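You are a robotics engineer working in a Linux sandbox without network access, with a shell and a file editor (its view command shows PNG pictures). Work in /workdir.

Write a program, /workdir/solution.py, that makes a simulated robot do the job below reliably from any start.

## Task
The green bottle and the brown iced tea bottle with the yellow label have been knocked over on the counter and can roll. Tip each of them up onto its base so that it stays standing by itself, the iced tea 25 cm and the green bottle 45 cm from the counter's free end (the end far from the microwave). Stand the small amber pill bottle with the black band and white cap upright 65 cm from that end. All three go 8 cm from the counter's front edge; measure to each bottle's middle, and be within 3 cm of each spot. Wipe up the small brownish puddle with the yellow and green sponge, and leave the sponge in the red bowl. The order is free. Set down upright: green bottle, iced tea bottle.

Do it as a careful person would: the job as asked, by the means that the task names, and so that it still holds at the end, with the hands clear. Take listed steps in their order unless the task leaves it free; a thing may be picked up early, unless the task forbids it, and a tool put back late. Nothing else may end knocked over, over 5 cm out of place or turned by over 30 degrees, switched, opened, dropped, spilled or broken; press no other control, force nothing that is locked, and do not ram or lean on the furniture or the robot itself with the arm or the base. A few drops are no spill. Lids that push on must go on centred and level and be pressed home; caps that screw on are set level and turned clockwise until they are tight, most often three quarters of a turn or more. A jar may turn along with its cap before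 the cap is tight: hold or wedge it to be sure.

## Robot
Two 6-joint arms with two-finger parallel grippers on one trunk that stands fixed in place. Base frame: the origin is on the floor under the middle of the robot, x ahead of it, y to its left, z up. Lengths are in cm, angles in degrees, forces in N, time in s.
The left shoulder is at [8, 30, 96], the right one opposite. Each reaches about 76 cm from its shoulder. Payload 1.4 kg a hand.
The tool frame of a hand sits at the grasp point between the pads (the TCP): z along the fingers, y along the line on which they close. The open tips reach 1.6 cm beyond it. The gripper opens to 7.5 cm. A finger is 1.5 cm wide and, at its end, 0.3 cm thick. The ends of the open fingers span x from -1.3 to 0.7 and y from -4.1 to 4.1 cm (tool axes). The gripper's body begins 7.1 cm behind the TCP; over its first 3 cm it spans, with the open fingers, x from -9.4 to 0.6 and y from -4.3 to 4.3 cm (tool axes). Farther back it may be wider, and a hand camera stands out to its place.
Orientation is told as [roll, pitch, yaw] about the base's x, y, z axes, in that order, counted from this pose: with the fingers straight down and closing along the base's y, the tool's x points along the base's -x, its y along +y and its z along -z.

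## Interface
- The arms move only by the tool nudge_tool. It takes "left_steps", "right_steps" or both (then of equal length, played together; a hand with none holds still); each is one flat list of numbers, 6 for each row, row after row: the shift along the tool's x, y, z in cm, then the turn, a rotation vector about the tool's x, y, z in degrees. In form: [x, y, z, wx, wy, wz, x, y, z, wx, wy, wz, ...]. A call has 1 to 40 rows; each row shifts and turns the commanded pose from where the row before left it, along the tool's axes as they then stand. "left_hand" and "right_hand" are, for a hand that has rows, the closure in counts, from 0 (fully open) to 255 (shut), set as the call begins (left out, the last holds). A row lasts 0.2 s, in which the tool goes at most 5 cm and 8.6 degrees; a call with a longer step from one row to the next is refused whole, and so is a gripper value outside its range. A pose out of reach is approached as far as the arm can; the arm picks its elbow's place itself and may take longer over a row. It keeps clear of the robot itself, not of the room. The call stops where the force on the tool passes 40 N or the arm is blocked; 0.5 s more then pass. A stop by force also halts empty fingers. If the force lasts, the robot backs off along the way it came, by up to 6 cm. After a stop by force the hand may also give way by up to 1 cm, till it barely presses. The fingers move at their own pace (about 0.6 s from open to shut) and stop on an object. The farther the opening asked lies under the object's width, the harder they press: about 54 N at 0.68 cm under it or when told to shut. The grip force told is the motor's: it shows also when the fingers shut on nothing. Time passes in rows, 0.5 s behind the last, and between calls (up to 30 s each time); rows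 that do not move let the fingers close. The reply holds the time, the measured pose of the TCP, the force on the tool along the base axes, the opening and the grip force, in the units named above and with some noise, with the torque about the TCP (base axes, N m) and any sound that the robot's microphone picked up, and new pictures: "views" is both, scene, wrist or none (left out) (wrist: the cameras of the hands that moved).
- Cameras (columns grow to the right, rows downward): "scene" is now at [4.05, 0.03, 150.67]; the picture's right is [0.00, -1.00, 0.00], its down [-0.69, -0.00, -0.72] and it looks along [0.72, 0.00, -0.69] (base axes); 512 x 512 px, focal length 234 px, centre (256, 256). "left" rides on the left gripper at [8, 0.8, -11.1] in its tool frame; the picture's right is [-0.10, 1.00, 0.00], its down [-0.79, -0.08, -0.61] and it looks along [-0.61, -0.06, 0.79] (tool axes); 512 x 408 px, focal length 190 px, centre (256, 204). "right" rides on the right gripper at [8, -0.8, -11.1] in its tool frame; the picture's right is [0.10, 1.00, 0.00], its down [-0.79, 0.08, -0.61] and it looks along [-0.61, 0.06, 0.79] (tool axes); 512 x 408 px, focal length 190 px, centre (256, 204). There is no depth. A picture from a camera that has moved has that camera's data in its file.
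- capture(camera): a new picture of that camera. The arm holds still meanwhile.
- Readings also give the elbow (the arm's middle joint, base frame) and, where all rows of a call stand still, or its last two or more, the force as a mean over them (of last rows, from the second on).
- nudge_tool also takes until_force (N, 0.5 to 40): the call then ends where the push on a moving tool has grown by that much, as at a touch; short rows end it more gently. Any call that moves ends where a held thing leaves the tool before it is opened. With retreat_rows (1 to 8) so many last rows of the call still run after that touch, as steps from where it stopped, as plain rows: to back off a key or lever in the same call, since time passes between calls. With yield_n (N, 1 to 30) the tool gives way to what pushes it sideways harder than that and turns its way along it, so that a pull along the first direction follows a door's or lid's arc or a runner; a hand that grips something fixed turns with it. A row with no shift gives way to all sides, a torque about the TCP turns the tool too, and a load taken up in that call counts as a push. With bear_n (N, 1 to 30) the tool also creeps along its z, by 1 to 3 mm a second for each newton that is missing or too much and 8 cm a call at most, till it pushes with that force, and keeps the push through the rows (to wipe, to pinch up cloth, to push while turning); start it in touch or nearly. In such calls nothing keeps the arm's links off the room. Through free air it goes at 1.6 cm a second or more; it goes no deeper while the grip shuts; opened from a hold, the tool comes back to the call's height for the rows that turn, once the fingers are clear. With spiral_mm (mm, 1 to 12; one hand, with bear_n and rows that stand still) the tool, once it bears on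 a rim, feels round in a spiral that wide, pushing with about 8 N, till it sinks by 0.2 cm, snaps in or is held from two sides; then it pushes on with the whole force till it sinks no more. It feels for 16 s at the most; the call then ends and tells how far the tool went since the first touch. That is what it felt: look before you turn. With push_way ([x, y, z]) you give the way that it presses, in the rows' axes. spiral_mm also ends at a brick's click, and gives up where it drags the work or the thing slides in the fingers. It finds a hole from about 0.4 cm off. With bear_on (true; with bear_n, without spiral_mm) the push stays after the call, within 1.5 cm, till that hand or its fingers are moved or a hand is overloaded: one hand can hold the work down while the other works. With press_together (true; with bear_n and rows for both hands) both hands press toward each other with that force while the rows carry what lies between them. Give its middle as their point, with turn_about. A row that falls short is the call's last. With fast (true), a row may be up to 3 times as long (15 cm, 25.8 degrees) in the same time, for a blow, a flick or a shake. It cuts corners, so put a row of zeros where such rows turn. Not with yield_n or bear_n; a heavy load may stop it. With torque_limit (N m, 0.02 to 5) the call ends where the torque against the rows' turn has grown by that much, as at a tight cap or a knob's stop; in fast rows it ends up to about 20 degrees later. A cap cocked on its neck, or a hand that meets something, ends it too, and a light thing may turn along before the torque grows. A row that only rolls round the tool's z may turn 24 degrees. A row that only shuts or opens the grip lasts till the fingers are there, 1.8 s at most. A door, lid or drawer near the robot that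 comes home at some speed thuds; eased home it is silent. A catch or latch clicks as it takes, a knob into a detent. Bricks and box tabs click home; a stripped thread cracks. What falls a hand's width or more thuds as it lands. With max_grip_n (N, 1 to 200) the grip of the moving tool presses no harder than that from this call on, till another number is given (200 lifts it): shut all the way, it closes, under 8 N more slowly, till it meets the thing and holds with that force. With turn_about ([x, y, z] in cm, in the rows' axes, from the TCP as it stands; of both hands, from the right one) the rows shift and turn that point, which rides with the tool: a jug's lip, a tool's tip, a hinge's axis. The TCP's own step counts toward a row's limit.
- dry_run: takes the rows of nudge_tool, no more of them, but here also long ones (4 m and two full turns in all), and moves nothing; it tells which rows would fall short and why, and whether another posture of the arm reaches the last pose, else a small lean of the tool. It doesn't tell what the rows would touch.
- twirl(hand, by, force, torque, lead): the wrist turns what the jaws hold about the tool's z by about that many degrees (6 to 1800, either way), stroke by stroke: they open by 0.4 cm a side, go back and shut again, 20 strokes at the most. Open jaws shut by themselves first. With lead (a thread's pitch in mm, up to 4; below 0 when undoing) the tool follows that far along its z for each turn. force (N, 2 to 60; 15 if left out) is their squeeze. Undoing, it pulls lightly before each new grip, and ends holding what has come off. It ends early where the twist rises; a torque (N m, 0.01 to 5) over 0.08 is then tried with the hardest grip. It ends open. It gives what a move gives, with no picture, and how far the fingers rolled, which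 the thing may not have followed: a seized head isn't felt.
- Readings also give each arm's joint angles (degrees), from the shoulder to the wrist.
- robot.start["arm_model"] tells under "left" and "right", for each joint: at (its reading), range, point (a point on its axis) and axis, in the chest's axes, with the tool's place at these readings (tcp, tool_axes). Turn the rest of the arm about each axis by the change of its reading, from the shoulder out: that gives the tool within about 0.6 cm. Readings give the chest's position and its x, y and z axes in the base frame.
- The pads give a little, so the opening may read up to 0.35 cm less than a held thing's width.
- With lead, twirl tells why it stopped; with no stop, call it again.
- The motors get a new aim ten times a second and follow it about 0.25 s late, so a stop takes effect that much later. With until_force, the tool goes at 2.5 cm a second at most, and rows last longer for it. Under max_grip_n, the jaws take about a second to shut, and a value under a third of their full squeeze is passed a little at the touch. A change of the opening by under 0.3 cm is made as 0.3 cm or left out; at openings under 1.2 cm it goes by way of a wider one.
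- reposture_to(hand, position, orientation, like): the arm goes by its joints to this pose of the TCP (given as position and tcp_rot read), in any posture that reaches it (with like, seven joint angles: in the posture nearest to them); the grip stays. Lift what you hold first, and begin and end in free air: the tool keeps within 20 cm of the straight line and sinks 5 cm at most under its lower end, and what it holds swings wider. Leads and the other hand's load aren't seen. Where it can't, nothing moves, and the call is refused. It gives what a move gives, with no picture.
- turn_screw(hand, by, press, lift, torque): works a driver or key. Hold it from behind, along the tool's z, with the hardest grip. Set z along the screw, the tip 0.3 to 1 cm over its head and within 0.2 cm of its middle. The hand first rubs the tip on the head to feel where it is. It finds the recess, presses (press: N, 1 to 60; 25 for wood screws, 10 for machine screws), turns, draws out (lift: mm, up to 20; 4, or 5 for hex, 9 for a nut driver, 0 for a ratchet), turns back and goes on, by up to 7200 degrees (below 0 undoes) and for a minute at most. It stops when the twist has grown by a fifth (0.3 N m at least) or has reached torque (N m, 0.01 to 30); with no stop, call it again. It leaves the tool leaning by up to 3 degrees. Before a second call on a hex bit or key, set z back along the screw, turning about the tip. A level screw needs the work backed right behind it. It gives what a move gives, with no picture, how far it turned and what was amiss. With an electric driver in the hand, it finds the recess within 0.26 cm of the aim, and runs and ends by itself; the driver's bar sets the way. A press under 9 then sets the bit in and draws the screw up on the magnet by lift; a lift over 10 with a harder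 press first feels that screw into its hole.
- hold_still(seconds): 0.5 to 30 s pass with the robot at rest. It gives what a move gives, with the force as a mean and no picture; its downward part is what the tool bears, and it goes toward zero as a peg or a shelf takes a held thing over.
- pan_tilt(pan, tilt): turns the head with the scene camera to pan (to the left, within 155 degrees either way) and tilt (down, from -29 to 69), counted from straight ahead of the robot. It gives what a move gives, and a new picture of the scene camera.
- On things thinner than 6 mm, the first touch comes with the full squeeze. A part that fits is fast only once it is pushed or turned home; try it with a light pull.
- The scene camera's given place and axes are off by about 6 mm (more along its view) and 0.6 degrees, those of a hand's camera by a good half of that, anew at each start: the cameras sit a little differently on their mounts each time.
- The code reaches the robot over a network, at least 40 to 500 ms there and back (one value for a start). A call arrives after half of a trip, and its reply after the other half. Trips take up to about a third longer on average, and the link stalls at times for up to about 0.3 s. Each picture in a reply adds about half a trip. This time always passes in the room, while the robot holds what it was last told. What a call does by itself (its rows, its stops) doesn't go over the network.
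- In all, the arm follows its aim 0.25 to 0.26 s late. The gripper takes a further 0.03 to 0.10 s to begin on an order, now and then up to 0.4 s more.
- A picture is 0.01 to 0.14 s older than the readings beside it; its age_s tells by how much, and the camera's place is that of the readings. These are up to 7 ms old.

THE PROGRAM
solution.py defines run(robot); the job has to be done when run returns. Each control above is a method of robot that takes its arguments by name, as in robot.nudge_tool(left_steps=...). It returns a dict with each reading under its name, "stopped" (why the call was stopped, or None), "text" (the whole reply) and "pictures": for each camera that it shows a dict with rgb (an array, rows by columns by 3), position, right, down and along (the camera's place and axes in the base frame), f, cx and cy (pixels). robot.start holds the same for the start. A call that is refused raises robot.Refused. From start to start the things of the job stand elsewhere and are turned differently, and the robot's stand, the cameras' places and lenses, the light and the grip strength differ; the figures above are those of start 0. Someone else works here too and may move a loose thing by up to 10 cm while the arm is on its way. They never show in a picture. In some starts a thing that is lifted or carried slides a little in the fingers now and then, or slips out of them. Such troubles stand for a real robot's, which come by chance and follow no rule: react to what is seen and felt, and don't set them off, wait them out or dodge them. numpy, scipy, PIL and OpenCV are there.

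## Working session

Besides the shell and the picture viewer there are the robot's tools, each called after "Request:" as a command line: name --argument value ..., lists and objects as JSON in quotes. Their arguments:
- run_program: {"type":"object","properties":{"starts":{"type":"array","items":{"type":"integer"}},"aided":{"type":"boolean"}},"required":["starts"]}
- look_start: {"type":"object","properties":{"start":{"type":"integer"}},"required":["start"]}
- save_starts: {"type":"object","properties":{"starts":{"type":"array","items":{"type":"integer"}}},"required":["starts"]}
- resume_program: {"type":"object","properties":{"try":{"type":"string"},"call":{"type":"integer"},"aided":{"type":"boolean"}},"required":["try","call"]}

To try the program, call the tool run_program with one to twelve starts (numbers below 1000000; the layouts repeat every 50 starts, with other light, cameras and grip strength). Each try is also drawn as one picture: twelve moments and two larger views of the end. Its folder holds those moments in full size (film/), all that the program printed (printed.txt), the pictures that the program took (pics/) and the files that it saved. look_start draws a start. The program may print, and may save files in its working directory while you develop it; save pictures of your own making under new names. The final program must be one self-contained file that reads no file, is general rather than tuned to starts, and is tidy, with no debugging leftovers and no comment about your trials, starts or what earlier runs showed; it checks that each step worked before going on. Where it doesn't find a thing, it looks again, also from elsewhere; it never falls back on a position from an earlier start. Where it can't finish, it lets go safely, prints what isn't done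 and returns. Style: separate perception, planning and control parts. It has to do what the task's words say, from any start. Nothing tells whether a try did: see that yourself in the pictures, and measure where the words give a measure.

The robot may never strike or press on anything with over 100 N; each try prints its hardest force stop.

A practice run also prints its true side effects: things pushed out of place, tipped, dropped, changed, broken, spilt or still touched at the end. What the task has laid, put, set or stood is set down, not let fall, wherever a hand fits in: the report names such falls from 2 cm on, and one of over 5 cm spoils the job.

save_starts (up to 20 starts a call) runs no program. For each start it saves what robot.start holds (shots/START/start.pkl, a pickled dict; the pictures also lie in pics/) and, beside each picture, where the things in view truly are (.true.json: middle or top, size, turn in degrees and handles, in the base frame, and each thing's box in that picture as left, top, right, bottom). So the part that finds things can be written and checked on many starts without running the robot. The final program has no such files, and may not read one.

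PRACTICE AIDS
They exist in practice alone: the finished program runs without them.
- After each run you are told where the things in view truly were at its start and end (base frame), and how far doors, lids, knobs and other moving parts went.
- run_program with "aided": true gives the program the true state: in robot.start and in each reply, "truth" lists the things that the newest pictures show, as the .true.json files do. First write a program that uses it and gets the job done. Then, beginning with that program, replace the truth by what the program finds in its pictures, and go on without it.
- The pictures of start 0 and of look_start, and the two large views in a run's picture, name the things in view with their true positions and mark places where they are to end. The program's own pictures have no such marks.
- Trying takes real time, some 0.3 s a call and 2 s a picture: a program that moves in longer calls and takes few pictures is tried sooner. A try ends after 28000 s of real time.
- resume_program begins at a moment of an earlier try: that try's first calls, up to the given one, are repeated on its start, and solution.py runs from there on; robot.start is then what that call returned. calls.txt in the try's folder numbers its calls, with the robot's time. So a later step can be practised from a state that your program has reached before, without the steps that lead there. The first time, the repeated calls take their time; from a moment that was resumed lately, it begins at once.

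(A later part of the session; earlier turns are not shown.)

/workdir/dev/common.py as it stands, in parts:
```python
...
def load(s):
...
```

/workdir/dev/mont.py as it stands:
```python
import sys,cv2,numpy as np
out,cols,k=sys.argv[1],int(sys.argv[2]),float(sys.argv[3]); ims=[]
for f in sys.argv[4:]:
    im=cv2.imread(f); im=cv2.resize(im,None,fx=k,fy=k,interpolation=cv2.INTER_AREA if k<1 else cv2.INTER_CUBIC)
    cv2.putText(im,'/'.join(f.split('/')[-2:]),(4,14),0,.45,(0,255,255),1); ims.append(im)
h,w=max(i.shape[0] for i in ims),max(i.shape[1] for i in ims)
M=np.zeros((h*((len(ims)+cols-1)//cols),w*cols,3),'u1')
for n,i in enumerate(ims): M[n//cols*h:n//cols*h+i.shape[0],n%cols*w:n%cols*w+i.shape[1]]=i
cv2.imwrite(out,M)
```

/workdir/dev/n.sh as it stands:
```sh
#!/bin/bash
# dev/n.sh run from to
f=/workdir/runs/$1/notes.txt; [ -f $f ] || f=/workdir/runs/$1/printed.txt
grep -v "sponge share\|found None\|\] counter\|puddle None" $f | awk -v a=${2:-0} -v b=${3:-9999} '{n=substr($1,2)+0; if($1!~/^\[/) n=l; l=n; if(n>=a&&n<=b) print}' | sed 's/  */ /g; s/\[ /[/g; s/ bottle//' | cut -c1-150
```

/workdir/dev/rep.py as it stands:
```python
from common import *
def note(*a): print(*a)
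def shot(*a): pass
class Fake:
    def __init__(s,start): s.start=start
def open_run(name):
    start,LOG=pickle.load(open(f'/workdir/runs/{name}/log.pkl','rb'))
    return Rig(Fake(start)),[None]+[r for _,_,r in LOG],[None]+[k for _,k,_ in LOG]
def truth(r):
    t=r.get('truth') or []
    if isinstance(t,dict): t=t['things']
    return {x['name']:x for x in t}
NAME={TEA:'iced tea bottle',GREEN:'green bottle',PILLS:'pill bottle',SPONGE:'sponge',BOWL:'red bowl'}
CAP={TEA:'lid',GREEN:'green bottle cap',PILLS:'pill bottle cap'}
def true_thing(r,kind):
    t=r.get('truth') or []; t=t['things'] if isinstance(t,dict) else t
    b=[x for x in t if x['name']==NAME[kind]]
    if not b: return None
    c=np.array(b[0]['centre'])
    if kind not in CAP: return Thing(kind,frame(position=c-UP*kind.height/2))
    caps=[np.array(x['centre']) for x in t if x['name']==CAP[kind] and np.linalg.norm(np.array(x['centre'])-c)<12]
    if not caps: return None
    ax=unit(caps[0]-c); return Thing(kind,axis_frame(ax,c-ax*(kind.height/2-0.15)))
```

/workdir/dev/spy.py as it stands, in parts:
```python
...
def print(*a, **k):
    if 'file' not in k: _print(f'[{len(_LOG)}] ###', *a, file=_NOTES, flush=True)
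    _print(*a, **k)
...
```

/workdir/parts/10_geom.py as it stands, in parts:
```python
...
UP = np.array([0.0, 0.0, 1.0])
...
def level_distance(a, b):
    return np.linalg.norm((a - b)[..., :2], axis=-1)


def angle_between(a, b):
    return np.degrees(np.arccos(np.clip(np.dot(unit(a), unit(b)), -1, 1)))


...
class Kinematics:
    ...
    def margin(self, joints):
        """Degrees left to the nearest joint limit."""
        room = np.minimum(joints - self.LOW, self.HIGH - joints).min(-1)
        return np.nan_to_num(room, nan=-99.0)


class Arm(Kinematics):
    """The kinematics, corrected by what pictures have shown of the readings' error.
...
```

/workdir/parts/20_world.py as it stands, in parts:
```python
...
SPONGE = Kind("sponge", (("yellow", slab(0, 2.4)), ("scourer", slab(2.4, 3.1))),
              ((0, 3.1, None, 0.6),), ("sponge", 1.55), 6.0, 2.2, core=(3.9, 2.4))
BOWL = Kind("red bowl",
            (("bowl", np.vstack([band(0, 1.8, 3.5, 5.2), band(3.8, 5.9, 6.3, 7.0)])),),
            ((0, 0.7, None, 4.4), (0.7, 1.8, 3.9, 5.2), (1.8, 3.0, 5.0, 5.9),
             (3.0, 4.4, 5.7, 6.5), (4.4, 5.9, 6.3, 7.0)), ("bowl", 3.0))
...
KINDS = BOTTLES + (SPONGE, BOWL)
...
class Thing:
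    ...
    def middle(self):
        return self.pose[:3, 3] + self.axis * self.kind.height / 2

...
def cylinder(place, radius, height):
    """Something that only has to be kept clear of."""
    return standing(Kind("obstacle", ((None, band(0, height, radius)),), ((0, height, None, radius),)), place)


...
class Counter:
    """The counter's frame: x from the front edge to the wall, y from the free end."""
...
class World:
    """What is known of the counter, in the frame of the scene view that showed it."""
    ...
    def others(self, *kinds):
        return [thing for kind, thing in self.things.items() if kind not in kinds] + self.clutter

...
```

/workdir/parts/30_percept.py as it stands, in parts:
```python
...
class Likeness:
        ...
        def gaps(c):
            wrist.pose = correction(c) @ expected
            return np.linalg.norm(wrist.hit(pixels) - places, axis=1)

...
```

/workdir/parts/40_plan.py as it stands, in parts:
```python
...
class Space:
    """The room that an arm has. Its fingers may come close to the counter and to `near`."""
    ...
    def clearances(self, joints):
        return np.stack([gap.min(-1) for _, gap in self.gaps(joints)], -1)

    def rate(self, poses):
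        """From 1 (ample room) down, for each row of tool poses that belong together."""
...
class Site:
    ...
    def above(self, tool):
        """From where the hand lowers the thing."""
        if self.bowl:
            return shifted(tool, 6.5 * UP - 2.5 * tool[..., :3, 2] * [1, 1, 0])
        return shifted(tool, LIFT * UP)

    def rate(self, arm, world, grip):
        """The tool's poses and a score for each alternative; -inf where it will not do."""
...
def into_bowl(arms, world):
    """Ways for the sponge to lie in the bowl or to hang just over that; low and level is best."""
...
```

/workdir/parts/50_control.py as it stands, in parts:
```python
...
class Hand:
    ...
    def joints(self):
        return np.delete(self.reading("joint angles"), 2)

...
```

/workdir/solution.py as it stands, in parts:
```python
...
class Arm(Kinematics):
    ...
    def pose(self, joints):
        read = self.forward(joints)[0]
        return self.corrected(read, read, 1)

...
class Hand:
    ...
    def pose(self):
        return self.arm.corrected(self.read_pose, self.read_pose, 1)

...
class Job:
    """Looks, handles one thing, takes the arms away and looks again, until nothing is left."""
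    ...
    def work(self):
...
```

View /workdir/view/m.png

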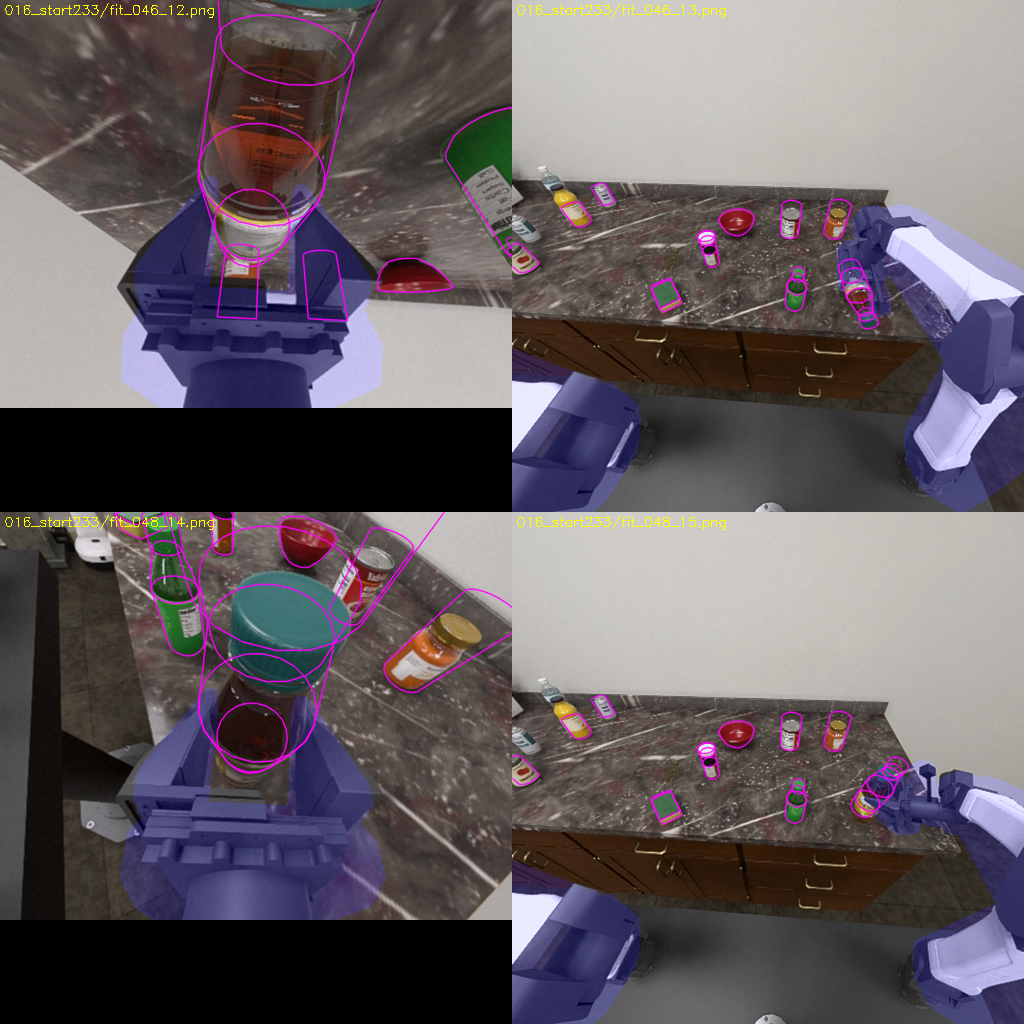

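```bash
cd /workdir/dev; cat > t233.py <<'E'
from rep import *
rig,R,K=open_run(sys.argv[1])
for i in range(int(sys.argv[2]),int(sys.argv[3])):
    r=R[i]; t=true_thing(r,eval(sys.argv[4])) if r.get('pictures') else None
    s=sys.argv[5]
    print(i,r['time'],r[s+'_position'],r[s+'_tcp_rot'],np.delete(r[s+'_joint angles'],2),t and (t.middle,t.axis), r.get('sound'))
E
python3 t233.py 016_start233 43 59 TEA right
```

```text
43 125.2 [46.54, -21.49, 96.82] [-1.8, -29.6, 3.6] [13.6 14.1 93.4 43.5 96.7  8.7] (array([ 44.05, -22.01,  95.7 ]), array([-1.  , -0.05,  0.  ])) None
44 127.1 [45.42, -21.76, 97.71] [-2.5, -26.0, 4.0] [13.6 14.7 89.7 50.3 96.7  8.7] None None
45 128.5 [45.52, -21.69, 99.85] [-2.5, -26.0, 4.0] [13.7 15.1 84.3 55.3 96.7  8.7] None None
46 129.5 [45.53, -21.7, 99.86] [-2.5, -26.0, 4.0] [13.6 15.1 84.2 55.3 96.7  8.7] (array([ 42.95, -22.31,  98.91]), array([-1.  , -0.04,  0.06])) None
47 140.1 [42.29, -24.56, 104.89] [18.7, 62.1, -98.2] [-18.5   3.2 116.8  39.5  28.2 103.4] None None
48 140.9 [42.28, -24.5, 104.91] [18.7, 62.1, -98.1] [-18.4   3.2 116.8  39.5  28.2 103.4] (array([ 43.1 , -25.3 , 102.85]), array([-0.01,  0.  ,  1.  ])) None
49 144.5 [40.61, -24.35, 105.01] [8.9, 58.0, -109.0] [-18.3  -1.2 117.2  46.5  33.3 105.1] None None
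50 145.9 [40.39, -24.12, 104.86] [11.5, 59.6, -106.9] [-18.2  -2.4 120.2  42.3  31.9 106.5] None None
51 147.4 [40.49, -23.97, 104.63] [11.2, 59.6, -107.1] [-17.9  -2.1 120.4  41.6  31.9 106.8] None None
52 148.8 [40.58, -23.93, 104.47] [9.9, 60.4, -107.9] [-17.9  -1.3 120.5  41.5  31.1 106.8] None None
53 150.2 [40.55, -23.94, 104.33] [9.7, 60.3, -108.2] [-18.   -1.3 120.6  41.3  31.1 106.8] None None
54 152.1 [40.66, -23.74, 104.48] [8.6, 59.4, -108.9] [-17.4  -1.2 119.6  42.6  32.1 107.1] None None
55 153.9 [39.96, -24.5, 99.55] [-2.9, 49.3, -120.8] [-17.    1.5 121.   46.2  41.6 107.5] None None
56 156.9 [37.82, -29.07, 108.23] [-5.2, 45.4, -122.9] [-26.4   1.9  97.9  81.1  44.4  93.9] None None
57 162.3 [11.13, -58.63, 119.45] [0.4, -59.4, -80.3] [-79.9 -25.2  90.8  54.9  89.9   0.2] None None
58 163.5 [11.14, -58.63, 119.47] [0.5, -59.5, -80.3] [-79.9 -25.2  90.8  54.9  89.9   0.2] (array([ 40.2 , -25.3 , 102.75]), array([0., 0., 1.])) None
```

```bash
cd /workdir; for d in runs/01[3-6]_*; do awk -v d=$d '/\] grasp/{k=$3} /in hand/{s=$NF; if(s<0.45) print d,k,$0}' $d/notes.txt; done | sed 's/  */ /g' | cut -c6-140; echo; dev/n.sh 016_start230 | grep -v "found\|mount\|look" | grep -B7 -A3 "###" | head -60
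```

```text
013_start157 green [28] in hand 1189 [-0.06 -0.12 0.3 -1.57 -0.3 ] 0.34 0.39
013_start157 iced [45] in hand 1198 [-0.3 -0.12 -0.6 -2.62 0.3 ] 0.40 0.42
013_start157 iced [51] in hand 1198 [-0.18 -0.06 -0.9 -1.57 0.6 ] 0.40 0.41
013_start159 green [20] in hand 1187 [-0.18 0.06 -0.3 -2.1 0.9 ] 0.36 0.38
013_start159 green [25] in hand 1187 [-0.36 0.18 1.2 -3.67 1.2 ] 0.19 0.36
013_start159 iced [41] in hand 1190 [0. 0. 0. 0. 0.] 0.44 0.44
013_start159 iced [47] in hand 1190 [0. 0. 0. 0. 0.] 0.44 0.44
013_start159 sponge [121] in hand 1187 [ 0.12 0.72 -1.2 -2.62 2.1 ] 0.20 0.42
013_start159 sponge [123] in hand 1187 [-0.12 0.18 -0.3 -0.52 -0.6 ] 0.42 0.43
013_start161 iced [50] in hand 1196 [-0.06 0. 0.3 -0.52 -0.3 ] 0.38 0.38
013_start161 iced [58] in hand 1196 [0. 0. 0. 0. 0.] 0.35 0.35
013_start164 green [21] in hand 1187 [ 0. 0.06 0.3 0. -0.3 ] 0.30 0.32
013_start164 green [23] in hand 1187 [-0.12 0.12 0.9 0. -1.2 ] 0.27 0.30
013_start164 green [29] in hand 1187 [-0.12 0.3 0. 0.52 -0.3 ] 0.16 0.20
013_start164 iced [50] in hand 1199 [0. 0. 0. 0. 0.] 0.40 0.40
013_start164 iced [57] in hand 1199 [0. 0. 0. 0. 0.] 0.39 0.39
013_start164 sponge [136] in hand 1196 [-0.12 0.18 -0.6 -0.52 0.6 ] 0.43 0.44
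013_start165 green [20] in hand 1189 [0.06 0. 0. 0. 0. ] 0.39 0.44
013_start165 green [26] in hand 1189 [ 0.12 -0.06 -0.6 -0.52 0.3 ] 0.17 0.39
013_start165 iced [42] in hand 1200 [-0.06 0. 0. -0.52 0. ] 0.41 0.42
013_start165 iced [49] in hand 1200 [-0.06 0. 0. -0.52 0. ] 0.39 0.40
013_start166 green [21] in hand 1198 [ 0.24 0.06 0.9 2.1 -0.3 ] 0.30 0.34
013_start166 green [27] in hand 1198 [ 0. -0.06 -0.3 -1.57 0.6 ] 0.17 0.34
013_start166 iced [44] in hand 1200 [-0.54 0.48 0.9 4.72 0.3 ] 0.12 0.14
013_start166 iced [49] in hand 1200 [-0.06 0.12 -0.6 0.52 0.6 ] 0.12 0.19
013_start166 sponge [129] in hand 1195 [ 0.18 0.66 -1.5 -3.67 1.2 ] 0.13 0.38
013_start166 sponge [131] in hand 1195 [-0.24 0.24 -0.9 -2.1 0.6 ] 0.36 0.41
013_start167 iced [46] in hand 1199 [-0.12 0. -0.3 -1.05 0.3 ] 0.37 0.37
013_start167 iced [52] in hand 1199 [-0.06 -0.06 0. -1.57 0. ] 0.09 0.35
013_start168 green [22] in hand 1178 [-2.46 1.62 -0.6 2.1 -3.6 ] 0.02 0.18
013_start168 green [24] in hand 1178 [ 0. 0.06 -0.3 0.52 0. ] 0.34 0.35
013_start168 green [30] in hand 1178 [ 0. 0.12 0.9 -1.57 0.6 ] 0.28 0.35
013_start168 iced [49] in hand 1197 [ 0.9 1.14 3.6 7.87 -3. ] 0.12 0.24
013_start168 iced [56] in hand 1197 [-0.06 -0.06 0. -0.52 0. ] 0.34 0.34
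013_start168 sponge [146] in hand 1201 [-0.3 0.36 -0.9 -1.05 0.3 ] 0.36 0.42
013_start169 iced [42] in hand 1200 [-0.48 1.44 0.9 7.87 -1.2 ] 0.06 0.07
013_start169 iced [48] in hand 1200 [-0.48 1.5 -1.5 8.4 1.2 ] 0.05 0.10
013_start170 iced [53] in hand 1198 [-0.06 0. -0.3 -0.52 0.3 ] 0.40 0.42
013_start170 sponge [130] in hand 1174 [-0.3 0.06 0. -2.1 0. ] 0.34 0.44
013_start172 iced [47] in hand 1200 [0. 0. 0. 0. 0.] 0.39 0.39
013_start172 iced [54] in hand 1200 [0. 0. 0. 0. 0.] 0.37 0.37
013_start172 sponge [126] in hand 1199 [ 0.24 0.6 -2.1 -2.62 -0.3 ] 0.18 0.41
013_start172 sponge [128] in hand 1199 [-0.24 0.24 -1.2 -2.1 0.3 ] 0.34 0.38
014_start34 sponge [105] in hand 1154 [-0.3 0.18 -0.3 -2.62 -1.5 ] 0.37 0.42
014_start34 sponge [107] in hand 1154 [-0.12 0.06 -0.3 -1.57 -0.3 ] 0.40 0.41
015_start165 sponge [93] in hand 1188 [-0.06 0.12 -0.3 0. 0.3 ] 0.44 0.44
016_start223 green [22] in hand 1179 [0. 0. 0. 0. 0.] 0.42 0.42
016_start223 green [28] in hand 1179 [0. 0. 0. 0. 0.] 0.40 0.40
016_start223 iced [46] in hand 1199 [ 0. 0. 0. 0. -0.3] 0.29 0.29
016_start223 iced [52] in hand 1199 [ 0.06 0. -0.3 0.52 -0.3 ] 0.24 0.26
016_start224 iced [44] in hand 1201 [0. 0. 0. 0. 0.] 0.40 0.40
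016_start224 iced [50] in hand 1201 [0. 0. 0. 0. 0.] 0.35 0.35
016_start225 iced [39] in hand 1195 [-0.06 -0.06 -0.3 -0.52 0.3 ] 0.39 0.40
016_start225 iced [45] in hand 1195 [-0.18 -0.06 -0.6 -1.57 0.6 ] 0.39 0.42
016_start225 green [181] in hand 1198 [-0.3 -0.3 0.3 -6.82 0. ] 0.11 0.38
016_start226 iced [47] in hand 1194 [0. 0. 0. 0. 0.] 0.42 0.42
016_start226 iced [54] in hand 1194 [0. 0. 0. 0. 0.] 0.43 0.43
016_start227 green [21] in hand 1181 [ 0. -0.06 0.3 -0.52 -0.3 ] 0.29 0.31
016_start227 green [27] in hand 1181 [0.18 0. 0. 0.52 0.6 ] 0.17 0.27
016_start227 iced [46] in hand 1201 [ 0.06 -0.12 0.3 0.52 0. ] 0.15 0.20
016_start227 iced [51] in hand 1201 [0. 0.06 0.3 0. 0. ] 0.20 0.20
016_start228 green [21] in hand 1199 [ 0. -0.06 0.3 -0.52 -0.3 ] 0.38 0.44
016_start228 green [27] in hand 1199 [ 0. 0. -0.3 -1.05 0.6 ] 0.26 0.37
016_start229 green [22] in hand 1178 [-0.06 -0.12 0. -1.05 0. ] 0.43 0.44
016_start229 green [28] in hand 1178 [-0.06 -0.12 0. -1.05 0. ] 0.42 0.44
016_start229 iced [47] in hand 1198 [ 0. -0.06 0.3 0. -0.3 ] 0.29 0.29
016_start229 iced [52] in hand 1198 [ 0. -0.06 0.3 0. -0.3 ] 0.27 0.28
016_start230 green [24] in hand 1172 [ 0. -0.12 0. -1.05 0.3 ] 0.32 0.38
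016_start230 green [30] in hand 1172 [ 0.06 -0.18 0.9 -1.05 0. ] 0.13 0.30
016_start230 iced [47] in hand 1200 [0. 0.9 0.6 6.3 2.1] 0.15 0.16
016_start230 iced [53] in hand 1200 [-0.42 0.9 0.6 3.15 1.8 ] 0.15 0.17
016_start231 iced [47] in hand 1196 [-0.12 -0.06 0. -1.05 0. ] 0.40 0.42
016_start231 iced [54] in hand 1196 [-0.18 -0.12 0.3 -2.1 0. ] 0.21 0.35
016_start233 iced [48] in hand 1195 [-1.08 0.3 -3. 7.35 0.3 ] -0.04 0.04
016_start235 iced [44] in hand 1194 [0. 0. 0. 0. 0.] 0.41 0.41
016_start235 iced [50] in hand 1194 [0. 0. 0. 0. 0.] 0.40 0.40
016_start235 sponge [163] in hand 1196 [-0.12 0.18 -0.3 -1.05 -0.9 ] 0.43 0.43
016_start236 green [24] in hand 1188 [-0.06 -0.12 0. -1.05 0.3 ] 0.40 0.41
016_start236 green [29] in hand 1188 [0. 0. 0. 0. 0.] 0.37 0.37

[128] down [0.51 0.04 -0.47] 4.02
[133] grasp sponge left 0.73 [38.11 36.97 94.7 ] [0.85 0.3 -0.42]
[135] again sponge [0.61 0.71]
[135] moved sponge [-0.12 -0.13 0. ] 0.00
[135] aim 0.77 [38. 36.83 94.7 ] [0.85 0.31 -0.42]
[138] again sponge [0.39 -0. ]
[138] searched sponge [0.19 0.22]
[138] ### Starting over with the sponge: the sponge is no longer where it was
[142] grasp sponge left 0.72 [38.11 36.97 94.7 ] [0.85 0.3 -0.42]
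[144] again sponge [0.6 0.64]
[144] moved sponge [-0.13 -0.04 0. ] 0.00
[144] aim 0.66 [38. 36.9 94.7] [0.85 0.31 -0.42]
[146] again sponge [0.38 0. ]
[146] searched sponge [0.2 0.22]
[146] ### Starting over with the sponge: the sponge is no longer where it was
[150] grasp sponge left 0.65 [38.11 36.99 94.7 ] [0.85 0.3 -0.42]
[152] again sponge [0.61 0.69]
[152] moved sponge [-0.11 -0.15 0. ] 0.00
--
[157] gripped 3.74 [0.19 0.05 0.3 ]
[160] in hand 1189 [0.42 0.3 -0.3 -1.57 -0.9 ] 0.19 0.54
[160] carry -0.01 [73.44 27.69 99.45] [0.89 -0.04 -0.45]
[162] in hand 1189 [-0.06 0. -0.3 -0.52 0. ] 0.49 0.49
[162] again red bowl [0.91 0.86]
[162] moved red bowl [0.07 -0.03 0. ] 0.00
[162] carry 0.16 [75.91 27.57 98.85] [0.89 -0.04 -0.45]
[171] ### The job is done.
```

```bash
cd /workdir/dev; cat slip.py; cat t_track.py | head -60; cat replay.py
```

```text
import sys; sys.path.insert(0,'/workdir/dev')
from rep import *
for name in sys.argv[1:]:
    rig,R,K=open_run(name)
    for i,k in enumerate(K):
        if not k or not any(k.get(s+'_hand')==255 for s in SIDES): continue
        s='left' if 'left_hand' in k else 'right'
        kind={45:TEA,40:GREEN,30:PILLS,12:SPONGE}.get(k['max_grip_n'])
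        out=[];n=i
        while n==i or (n<len(K) and s+'_hand' not in K[n]):
            rig.reply=R[n]; P=rig.hands[s].read_pose; t=true_thing(R[n],kind)
            if t:
                t=t.moved(np.linalg.inv(P)); cur=np.array([t.middle[0],t.middle[2],np.degrees(np.arctan2(t.axis[0],-t.axis[2])) if kind is not SPONGE else 0])
                if not out or np.any(np.abs(cur-last)>[.5,.5,4]): out.append('[%d] %.1f %.1f %.0f° w%.2f'%(n,*cur,R[n][s+'_grip_width'])); last=cur
            n+=1
        print(name[4:],kind.name[:5],s[0],'g%.0f'%R[i][s+'_grip_force'],' '.join(out))
import sys; sys.path.insert(0,'/workdir/dev')
from rep import *
import common; common.note=lambda *a: print("    ",*[("%.2f"%x if isinstance(x,(float,np.floating)) else x) for x in a])
# no-slip test on old logs: the first look after the lift is the reference
for name in sys.argv[1:]:
    rig,R,K=open_run(name); cal=open_run(name.replace('010','011'))
    for side,i in (('left',2),('right',4)): rig.hands[side].mount=find_mount(cal[1][i]['pictures'][side],rig.hands[side].mount)
    for i,k in enumerate(K):
        if not k or not any(k.get(s+'_hand')==255 for s in SIDES): continue
        s='left' if 'left_hand' in k else 'right'; h=rig.hands[s]; h.grey=np.float32([100,95,90])
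        kind={45:TEA,40:GREEN,30:PILLS}.get(k['max_grip_n'])
        if not kind: continue
        n=i+1; L=None
        while n<len(K) and s+'_hand' not in K[n]:
            if K[n].get('views')=='both':
                rig.reply=R[n]; v=rig.wrist_view(h,None)
                if L is None:
                    t=true_thing(R[n],kind)
                    if t:
                        t=t.moved(np.linalg.inv(h.pose)); a=unit(t.axis*[1,0,1]); load=Thing(kind,axis_frame(a,t.middle*[1,0,1]-a*kind.height/2))
                        L=Likeness(v,load.moved(h.pose)); print(name,kind.name,n)
                else: load=L.follow(v,h.pose,load)
            n+=1
"""Replays a run with its own program; dumps the corrected hand poses and the world after each call."""
import sys,pickle,os,numpy as np
for name in sys.argv[1:]:
    d=f'/workdir/runs/{name}'
    if os.path.exists(d+'/state.pkl'): continue
    full=open(d+'/solution.py').read(); src=full[:full.index('# ---- development only')]+full[full.index("open('log.pkl', 'wb'))")+22:]
    import types; M=types.ModuleType('m'); sys.modules['m']=M; M.note=M.shot=lambda *a:None; exec(src,M.__dict__)
    start,LOG=pickle.load(open(d+'/log.pkl','rb')); S=[]
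    class R:
        Refused=KeyError; n=0
        def __getattr__(s,k):
            def f(**a):
                snap()
                s.n+=1; assert LOG[s.n-1][0]==k
                return LOG[s.n-1][2]
            return f
    def snap():
        w=job.world
        S.append(dict(pose={k:h.pose for k,h in job.hands.items()},load={k:h.load and h.load.pose for k,h in job.hands.items()},
                      err={k:h.arm.error.copy() for k,h in job.hands.items()},counter=w and w.counter.pose,things=w and {k.name:t.pose for k,t in w.things.items()}))
    r=R(); r.start=start; job=M.Job(r)
    try: job.work()
    except Exception as e: print(name,'diverged',r.n,repr(e))
    snap(); pickle.dump(S,open(d+'/state.pkl','wb'))
```

```bash
cd /workdir/dev; export OMP_NUM_THREADS=1; python3 slip.py $(cd ../runs; ls -d 012_* 013_* 016_*) 2>&1 | grep -v spong | awk 'gsub(/\[/,"[")>1' | cut -c1-200; python3 slip.py $(cd ../runs; ls -d 012_* 013_* 016_*) 2>&1 | grep -vc spong
```

```text
start10 green r g35 [19] 1.1 -0.0 48° w5.30 [22] 0.6 0.2 49° w5.30
start10 iced  r g42 [44] 1.4 -0.1 63° w6.35 [48] 1.8 9.5 98° w4.61
start10 iced  r g42 [158] 1.0 0.0 65° w6.56 [159] 2.4 2.1 65° w6.05 [161] 2.1 2.2 70° w6.04 [163] 2.8 2.2 68° w6.04 [164] 1.8 2.4 70° w6.04
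start13 green l g36 [15] 0.6 -0.7 54° w5.20 [19] 0.4 -1.5 52° w5.20
start13 iced  r g42 [42] 1.0 0.2 63° w6.54 [46] 2.1 5.5 71° w0.00
start13 iced  r g42 [138] 1.1 0.2 63° w6.34 [142] -0.2 0.2 68° w6.34
start21 green l g35 [16] 1.2 0.3 51° w5.23 [19] -0.1 -0.4 56° w5.23
start32 iced  r g45 [39] 0.9 -0.6 66° w6.35 [44] 0.3 -0.5 66° w6.35
start34 green r g38 [16] 1.1 0.0 50° w5.24 [20] 0.7 0.7 55° w5.24
start34 iced  r g50 [39] 2.9 -0.6 59° w6.36 [43] 2.2 0.8 67° w6.36
start37 green r g37 [14] 0.8 -0.5 53° w5.28 [18] 0.3 0.1 57° w5.28
start39 green r g34 [15] 0.6 -1.3 46° w5.29 [19] 4.0 3.0 50° w0.00
start39 green r g35 [143] 0.7 -1.2 50° w5.15 [150] 0.2 -1.2 50° w5.15
start4 green r g41 [17] 0.9 -0.5 53° w5.25 [25] 0.5 -0.1 57° w5.25
start4 iced  r g46 [40] 1.4 -0.6 63° w6.36 [44] 1.1 0.0 66° w6.33
start42 green r g33 [19] 1.0 -0.1 51° w5.30 [22] 0.3 0.8 57° w5.27
start42 iced  r g45 [41] 1.4 -0.3 62° w6.35 [45] 1.6 -0.9 61° w6.35
start49 green r g34 [20] 0.7 -0.8 54° w5.21 [23] 0.7 -1.7 53° w5.21
start49 iced  r g46 [46] 2.6 -1.4 64° w6.34 [50] 2.0 -0.2 69° w6.34 [54] 1.5 -0.2 69° w6.34
start5 iced  r g43 [40] 0.9 -0.9 66° w6.34 [48] 1.0 -1.4 64° w6.34
start157 green r g34 [17] 0.9 -0.3 47° w5.26 [22] 0.5 0.1 51° w5.26
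start157 iced  r g45 [39] 1.5 -0.4 62° w6.37 [43] 0.7 0.1 66° w6.37
start161 green r g34 [18] 1.1 -0.0 46° w5.29 [23] 0.5 0.5 50° w5.29
start161 iced  r g45 [44] 1.2 -0.3 62° w6.35 [48] 0.5 -0.1 65° w6.35
start162 iced  r g46 [39] 1.1 -1.1 65° w6.36 [48] 1.0 -1.6 64° w6.36
start164 green r g34 [15] 0.6 -1.4 49° w5.32 [19] -0.4 -1.3 46° w5.32
start164 iced  r g42 [44] 1.0 -1.3 71° w6.35 [48] 1.2 -2.2 64° w6.35
start165 iced  r g43 [36] 1.0 -0.9 68° w6.32 [40] 1.1 -1.5 64° w6.32
start166 green l g40 [16] 0.9 -0.3 47° w5.25 [20] -0.3 -1.3 50° w5.25
start166 pill  l g27 [61] 0.1 0.4 52° w4.50 [64] 0.5 -0.5 47° w4.50
start167 green r g33 [19] 1.2 -0.4 54° w5.29 [22] 0.5 0.3 57° w5.29
start167 iced  r g46 [40] 1.1 0.1 65° w6.36 [44] 1.2 -0.4 63° w6.36
start168 green r g37 [17] 0.5 -0.5 54° w5.27 [21] -1.9 0.9 48° w5.27
start168 iced  r g43 [43] 1.0 -0.3 65° w6.34 [47] 0.5 0.4 66° w6.34
start168 iced  r g42 [67] 0.8 -0.0 -76° w6.49 [69] 6.1 -0.6 -74° w4.39
start169 green r g32 [16] 1.0 0.3 47° w5.28 [19] 0.5 0.7 50° w5.28
start169 iced  r g45 [37] 2.7 -1.0 62° w6.32 [41] 1.4 0.3 66° w6.34
start170 green r g37 [18] 0.3 -1.3 45° w5.25 [21] -0.2 -1.3 46° w5.25
start172 green r g35 [17] 0.6 -0.8 44° w5.25 [21] 0.1 -0.4 47° w5.25
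start172 iced  r g42 [41] 1.2 -0.5 65° w6.34 [45] 0.7 -0.0 66° w6.34
start223 iced  r g43 [40] 2.5 -1.2 65° w6.34 [47] 2.6 -1.7 64° w6.34
start223 pill  l g27 [62] 2.7 1.6 -62° w5.04 [67] 3.2 1.8 -62° w5.04
start224 iced  r g43 [38] 1.3 -0.5 63° w6.34 [42] 0.7 0.1 67° w6.34
start225 green r g34 [21] 1.0 -0.4 49° w5.29 [22] 4.7 2.2 46° w0.00
start225 green r g34 [175] 0.6 -0.8 49° w5.14 [179] 0.7 -0.4 57° w5.14
start226 green r g36 [18] 1.9 0.9 45° w5.30 [21] 1.2 1.3 49° w5.30 [24] 0.6 1.5 50° w5.30
start226 iced  r g42 [42] 1.5 0.4 61° w6.36 [46] 0.6 1.0 66° w6.36
start227 green l g35 [17] 0.9 -0.6 54° w5.25 [20] -0.0 -0.6 57° w5.24
start227 iced  r g42 [40] 2.3 -1.7 66° w6.33 [47] 2.4 -2.2 64° w6.33
start228 green l g34 [16] 0.9 0.3 48° w5.28 [20] -0.7 -0.1 53° w5.28
start229 iced  r g45 [42] 2.6 -0.9 64° w6.34 [50] 2.1 -0.7 66° w6.34
start230 green l g34 [20] 1.1 -0.8 51° w5.30 [23] 0.5 -0.5 52° w5.30
start230 iced  r g41 [41] 2.3 -1.6 66° w6.36 [46] 1.8 -1.3 67° w6.36
start231 green r g32 [17] 1.0 -0.5 52° w5.21 [20] 0.5 -0.1 56° w5.21
start233 green r g35 [19] 1.3 0.7 45° w5.31 [22] 1.2 1.5 52° w5.31 [25] 0.6 1.8 52° w5.28
start233 iced  r g42 [43] 2.7 -0.3 60° w6.34 [47] -2.1 0.7 63° w6.44 [53] -1.5 0.3 64° w6.37
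start236 green l g40 [20] 1.2 -0.0 48° w5.22 [23] 0.0 -0.3 51° w5.22
113
```

```bash
cd /workdir/dev; cat > t_settle.py <<'E'
from rep import *
for name in sys.argv[1:]:
    rig,R,K=open_run(name); seq=[]
    for i,k in enumerate(K+[None]):
        if k and len(k)==1 and 'steps' in list(k)[0]:
            rows=np.reshape(list(k.values())[0],(-1,6)); s=list(k)[0][:-6]
            seq.append((i,np.linalg.norm(rows[:,:3].sum(0)),np.linalg.norm(rows[:,3:].sum(0)),R[i][s+'_grip_width']))
        else:
            for j in range(len(seq)-2):
                if all(x[1]<2.2 for x in seq[j:j+3]) and (j+3==len(seq) or seq[j+3][1]>=2.2) and seq[j+2][1]>float(os.environ.get('T',0.55)):
                    print(name[4:],seq[j][0],'w%.1f'%seq[j][3],' '.join('%.1f/%.0f'%x[1:3] for x in seq[max(j-1,0):j+3]))
            seq=[]
E
python3 t_settle.py $(cd ../runs; ls -d 016_* 013_*) | head -70
```

```text
start159 101 w3.8 0.5/1 2.1/0 0.7/1
start161 13 w7.5 4.6/0 0.7/1 1.0/1 0.8/1
start162 94 w3.7 1.1/1 0.5/1 2.0/0
start164 24 w5.3 1.0/2 1.8/1 1.3/2
start164 52 w6.3 1.3/4 0.4/1 2.1/0 0.7/1
start166 45 w6.3 1.0/2 1.8/1 0.6/1
start166 67 w4.5 1.4/3 0.6/1 2.0/0
start166 95 w3.9 0.9/1 0.7/1 1.8/0
start167 47 w6.4 1.4/2 1.9/0 0.7/1
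start167 72 w5.0 0.6/1 2.1/0 0.6/0
start167 99 w3.8 1.0/1 0.7/1 1.7/0
start168 25 w5.3 1.4/4 1.8/1 0.9/1
start169 44 w6.3 1.9/3 0.5/1 2.0/0 0.9/1
start170 24 w5.2 0.7/2 1.9/0 0.6/0
start170 48 w6.3 1.4/4 1.7/1 0.7/1
start170 107 w3.6 0.7/1 2.0/0 0.6/1
start172 24 w5.2 1.4/3 1.8/1 0.6/1
start172 49 w6.3 1.9/5 0.4/0 2.1/0 0.6/1
start172 93 w3.6 1.0/1 0.7/1 1.9/0
start223 23 w5.3 0.8/2 2.1/1 0.6/0
start223 47 w6.3 1.4/4 2.0/1 0.6/1
start223 162 w4.0 0.7/2 0.4/0 0.9/1
start224 22 w5.3 1.9/5 2.1/0 0.7/1
start224 65 w5.1 0.5/2 1.8/0 0.9/0
start225 40 w6.3 1.8/3 2.0/0 0.7/1
start225 132 w4.0 0.6/1 0.4/1 1.9/0 0.6/1
start225 182 w5.1 1.3/8 1.8/1 1.0/1
start226 49 w6.4 2.3/4 0.6/1 1.9/0 0.9/1
start227 22 w5.2 1.5/4 1.9/1 0.9/1
start229 23 w5.2 1.8/3 1.8/1 1.1/2
start229 130 w4.0 0.8/1 1.9/1 0.7/1
start230 25 w5.3 1.0/5 2.0/0 0.6/1
start230 70 w5.0 0.6/1 1.8/0 0.7/1
start231 23 w5.2 1.9/4 1.8/0 0.9/1
start231 49 w6.3 1.8/4 0.6/1 2.0/0 1.1/2
start233 51 w6.4 2.3/2 2.2/4 2.0/4 1.8/4
start233 127 w3.2 1.1/2 2.1/1 0.7/1
start233 175 w7.5 2.1/1 0.7/1 0.6/1
start233 224 w3.5 0.7/1 0.6/1 2.2/0
start233 313 w3.4 0.8/1 0.5/1 1.7/1 0.8/1
start233 328 w7.5 4.6/1 0.6/0 0.6/1 0.7/1
start233 371 w3.5 0.7/1 0.5/1 1.7/1
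start233 396 w3.5 1.1/1 0.6/1 2.1/0 0.6/1
start235 22 w5.2 1.1/1 1.7/0 0.9/1
start235 45 w6.3 2.2/6 1.9/0 0.7/1
start236 128 w3.9 0.7/1 2.0/0 0.6/1
start236 152 w3.9 6.9/0 1.6/2 1.1/1 0.8/1
```

```bash
cd /workdir/dev; export OMP_NUM_THREADS=1; cat > stopat.py <<'E'
"""stopat(run, n): replays a run with its own program up to call n; gives (module, job)."""
import sys,pickle,os,types,numpy as np
class Stop(BaseException): pass
def stopat(name,n,patch=None):
    d=f'/workdir/runs/{name}'
    full=open(d+'/solution.py').read(); src=full[:full.index('# ---- development only')]
    M=types.ModuleType('m'); sys.modules['m']=M; M.note=M.shot=lambda *a:None; exec(src,M.__dict__)
    start,LOG=pickle.load(open(d+'/log.pkl','rb'))
    class R:
        Refused=KeyError; n=0
        def __getattr__(s,k):
            def f(**a):
                if s.n==n: raise Stop
                s.n+=1; assert LOG[s.n-1][0]==k
                return LOG[s.n-1][2]
            return f
    r=R(); r.start=start; job=M.Job(r); M.robot=r
    if patch: patch(M,job)
    try: job.work()
    except Stop: pass
    return M,job
E
cat > t_c.py <<'E'
from stopat import *
np.set_printoptions(precision=2,suppress=True,linewidth=200)
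out={}
for n in (152,154):
    M,job=stopat('016_start233',n); h=job.hands['left']; w=job.world
    out[n]=dict(err=h.arm.error,load=h.load.pose,counter=w.counter.pose,things={k.name:t.pose for k,t in w.things.items()},clutter=[(c.pose[:3,3],c.kind.tubes) for c in w.clutter])
pickle.dump(out,open('/tmp/c233.pkl','wb'))
E
time python3 t_c.py
```

```text
Starting over with the iced tea bottle: the right hand did not arrive
Starting over with the iced tea bottle: the right hand did not arrive
Starting over with the sponge: the sponge cannot get to its place in this grip
real	2m37.244s
user	2m34.951s
sys	0m7.170s
```

```bash
cd /workdir/dev; export OMP_NUM_THREADS=1; cat > t_c2.py <<'E'
from common import *
D=pickle.load(open('/tmp/c233.pkl','rb')); KN={k.name:k for k in KINDS}
for n,d in D.items():
    arm=Arm('left'); arm.error=d['err']; arms=[arm]
    w=World(None,Counter(d['counter']),{KN[k]:Thing(KN[k],p) for k,p in d['things'].items()},[cylinder(p,t[0][3],t[0][1]) for p,t in d['clutter']])
    print(n,w.things[BOWL].middle,[(p,t) for p,t in d['clutter']])
    S=into_bowl(arms,w); tools,sc=S.rate(arm,w,d['load']); b=w.things[BOWL]
    poses=np.concatenate([tools,S.above(tools[:,:1])],1); J=arm.joints(poses); m=arm.margin(J)
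    sp=Space(arm,w.counter,w.others(SPONGE,BOWL),[b],S.opening)
    idx=np.flatnonzero(m.min(1)>0); print(len(S.poses),len(idx))
    for i in idx[np.argsort(-sc[idx]+S.costs[idx]*.001)][:14]:
        e=Thing(SPONGE,S.poses[i,0]); g=[(gg[0,:sp.fingers].min(),gg[0,sp.fingers:].min()) for o,gg in sp.gaps(J[i]) if o is b][0]
        print('%.2f cost %.2f h %.1f short %.1f pitch %.0f'%(sc[i],S.costs[i],e.middle[2]-92.5,level_distance(e.middle,b.middle),angle_between(e.axis,UP)),m[i],np.array(g),sp.clearances(J[i]).min(0))
E
python3 t_c2.py
```

```text
152 [75.66 19.   95.45] [(array([92.9 , 86.78, 92.5 ]), ((0, np.float64(8.0), None, np.float64(3.0)),)), (array([75.95, -2.41, 92.5 ]), ((0, np.float64(12.953890220681087), None, np.float64(3.6716290631273942)),)), (array([ 77.18, -20.41,  92.5 ]), ((0, np.float64(13.022908587602409), None, np.float64(3.853711989422475)),)), (array([75.95, 87.41, 92.5 ]), ((0, np.float64(8.0), None, np.float64(3.221016069485832)),)), (array([49.77, 89.44, 92.5 ]), ((0, np.float64(8.0), None, np.float64(3.0)),))]
560 3
-0.15 cost 0.50 h 3.7 short 2.4 pitch 24 [15.29  9.63] [0.14 2.59] [ 1.17 20.49  0.14 22.21 40.72  6.32 62.09 13.43 31.05 58.83 57.86]
-0.18 cost 0.68 h 4.3 short 2.4 pitch 24 [13.32  6.1 ] [0.46 3.16] [ 1.77 20.6   0.46 22.3  40.78  6.53 62.13 13.53 31.09 58.84 57.83]
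-inf cost 0.86 h 4.9 short 2.4 pitch 24 [11.13  1.6 ] [0.95 3.73] [ 2.37 20.75  0.95 22.39 40.85  6.71 62.17 13.65 31.15 58.85 57.79]
154 [76.29 18.88 95.45] [(array([92.9 , 86.78, 92.5 ]), ((0, np.float64(8.0), None, np.float64(3.0)),)), (array([75.95, -2.41, 92.5 ]), ((0, np.float64(12.953890220681087), None, np.float64(3.6716290631273942)),)), (array([ 77.18, -20.41,  92.5 ]), ((0, np.float64(13.022908587602409), None, np.float64(3.853711989422475)),)), (array([75.95, 87.41, 92.5 ]), ((0, np.float64(8.0), None, np.float64(3.221016069485832)),)), (array([49.77, 89.44, 92.5 ]), ((0, np.float64(8.0), None, np.float64(3.0)),))]
560 0
```

```bash
cd /workdir/dev; cat > t_pic.py <<'E'
from rep import *
rig,R,K=open_run(sys.argv[1]); ims=[]
for a in sys.argv[2:]:
    n,c=a.split(':'); im=np.array(R[int(n)]['pictures'][c]['rgb'],'u1'); ims.append(cv2.copyMakeBorder(im,0,512-im.shape[0],0,0,0))
cv2.imwrite('/workdir/view/m.png',np.hstack(ims)[...,::-1])
E
python3 t_pic.py 016_start230 138:left 138:scene; cd ..; python3 dev/mont.py view/m2.png 2 1 runs/016_start230/fit_135_*; python3 - <<'E'
import cv2,numpy as np
a=cv2.imread('/workdir/view/m.png'); b=cv2.imread('/workdir/view/m2.png'); cv2.imwrite('/workdir/view/m.png',np.vstack([b[:512,:1024],a]))
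E
dev/n.sh 016_start230 152 158
```

```text
[152] look left [-6.9 -39.4 142. 14.2 101.4 3. ] [0.04 0.13]
[152] again sponge [0.61 0.69]
[152] moved sponge [-0.11 -0.15 0. ] 0.00
[152] aim 0.72 [38.01 36.82 94.7 ] [0.85 0.31 -0.42]
[154] look left [-7.6 -32.4 149.6 -1.5 101.6 3.1] None
[154] again sponge [0.44 0.01]
[154] searched sponge [0.44 0.01]
[154] moved sponge [0.05 0.33 0. ] 0.00
[154] aim 0.62 [38.08 37.07 94.7 ] [0.84 0.33 -0.42]
[157] gripped 3.74 [0.19 0.05 0.3 ]
```

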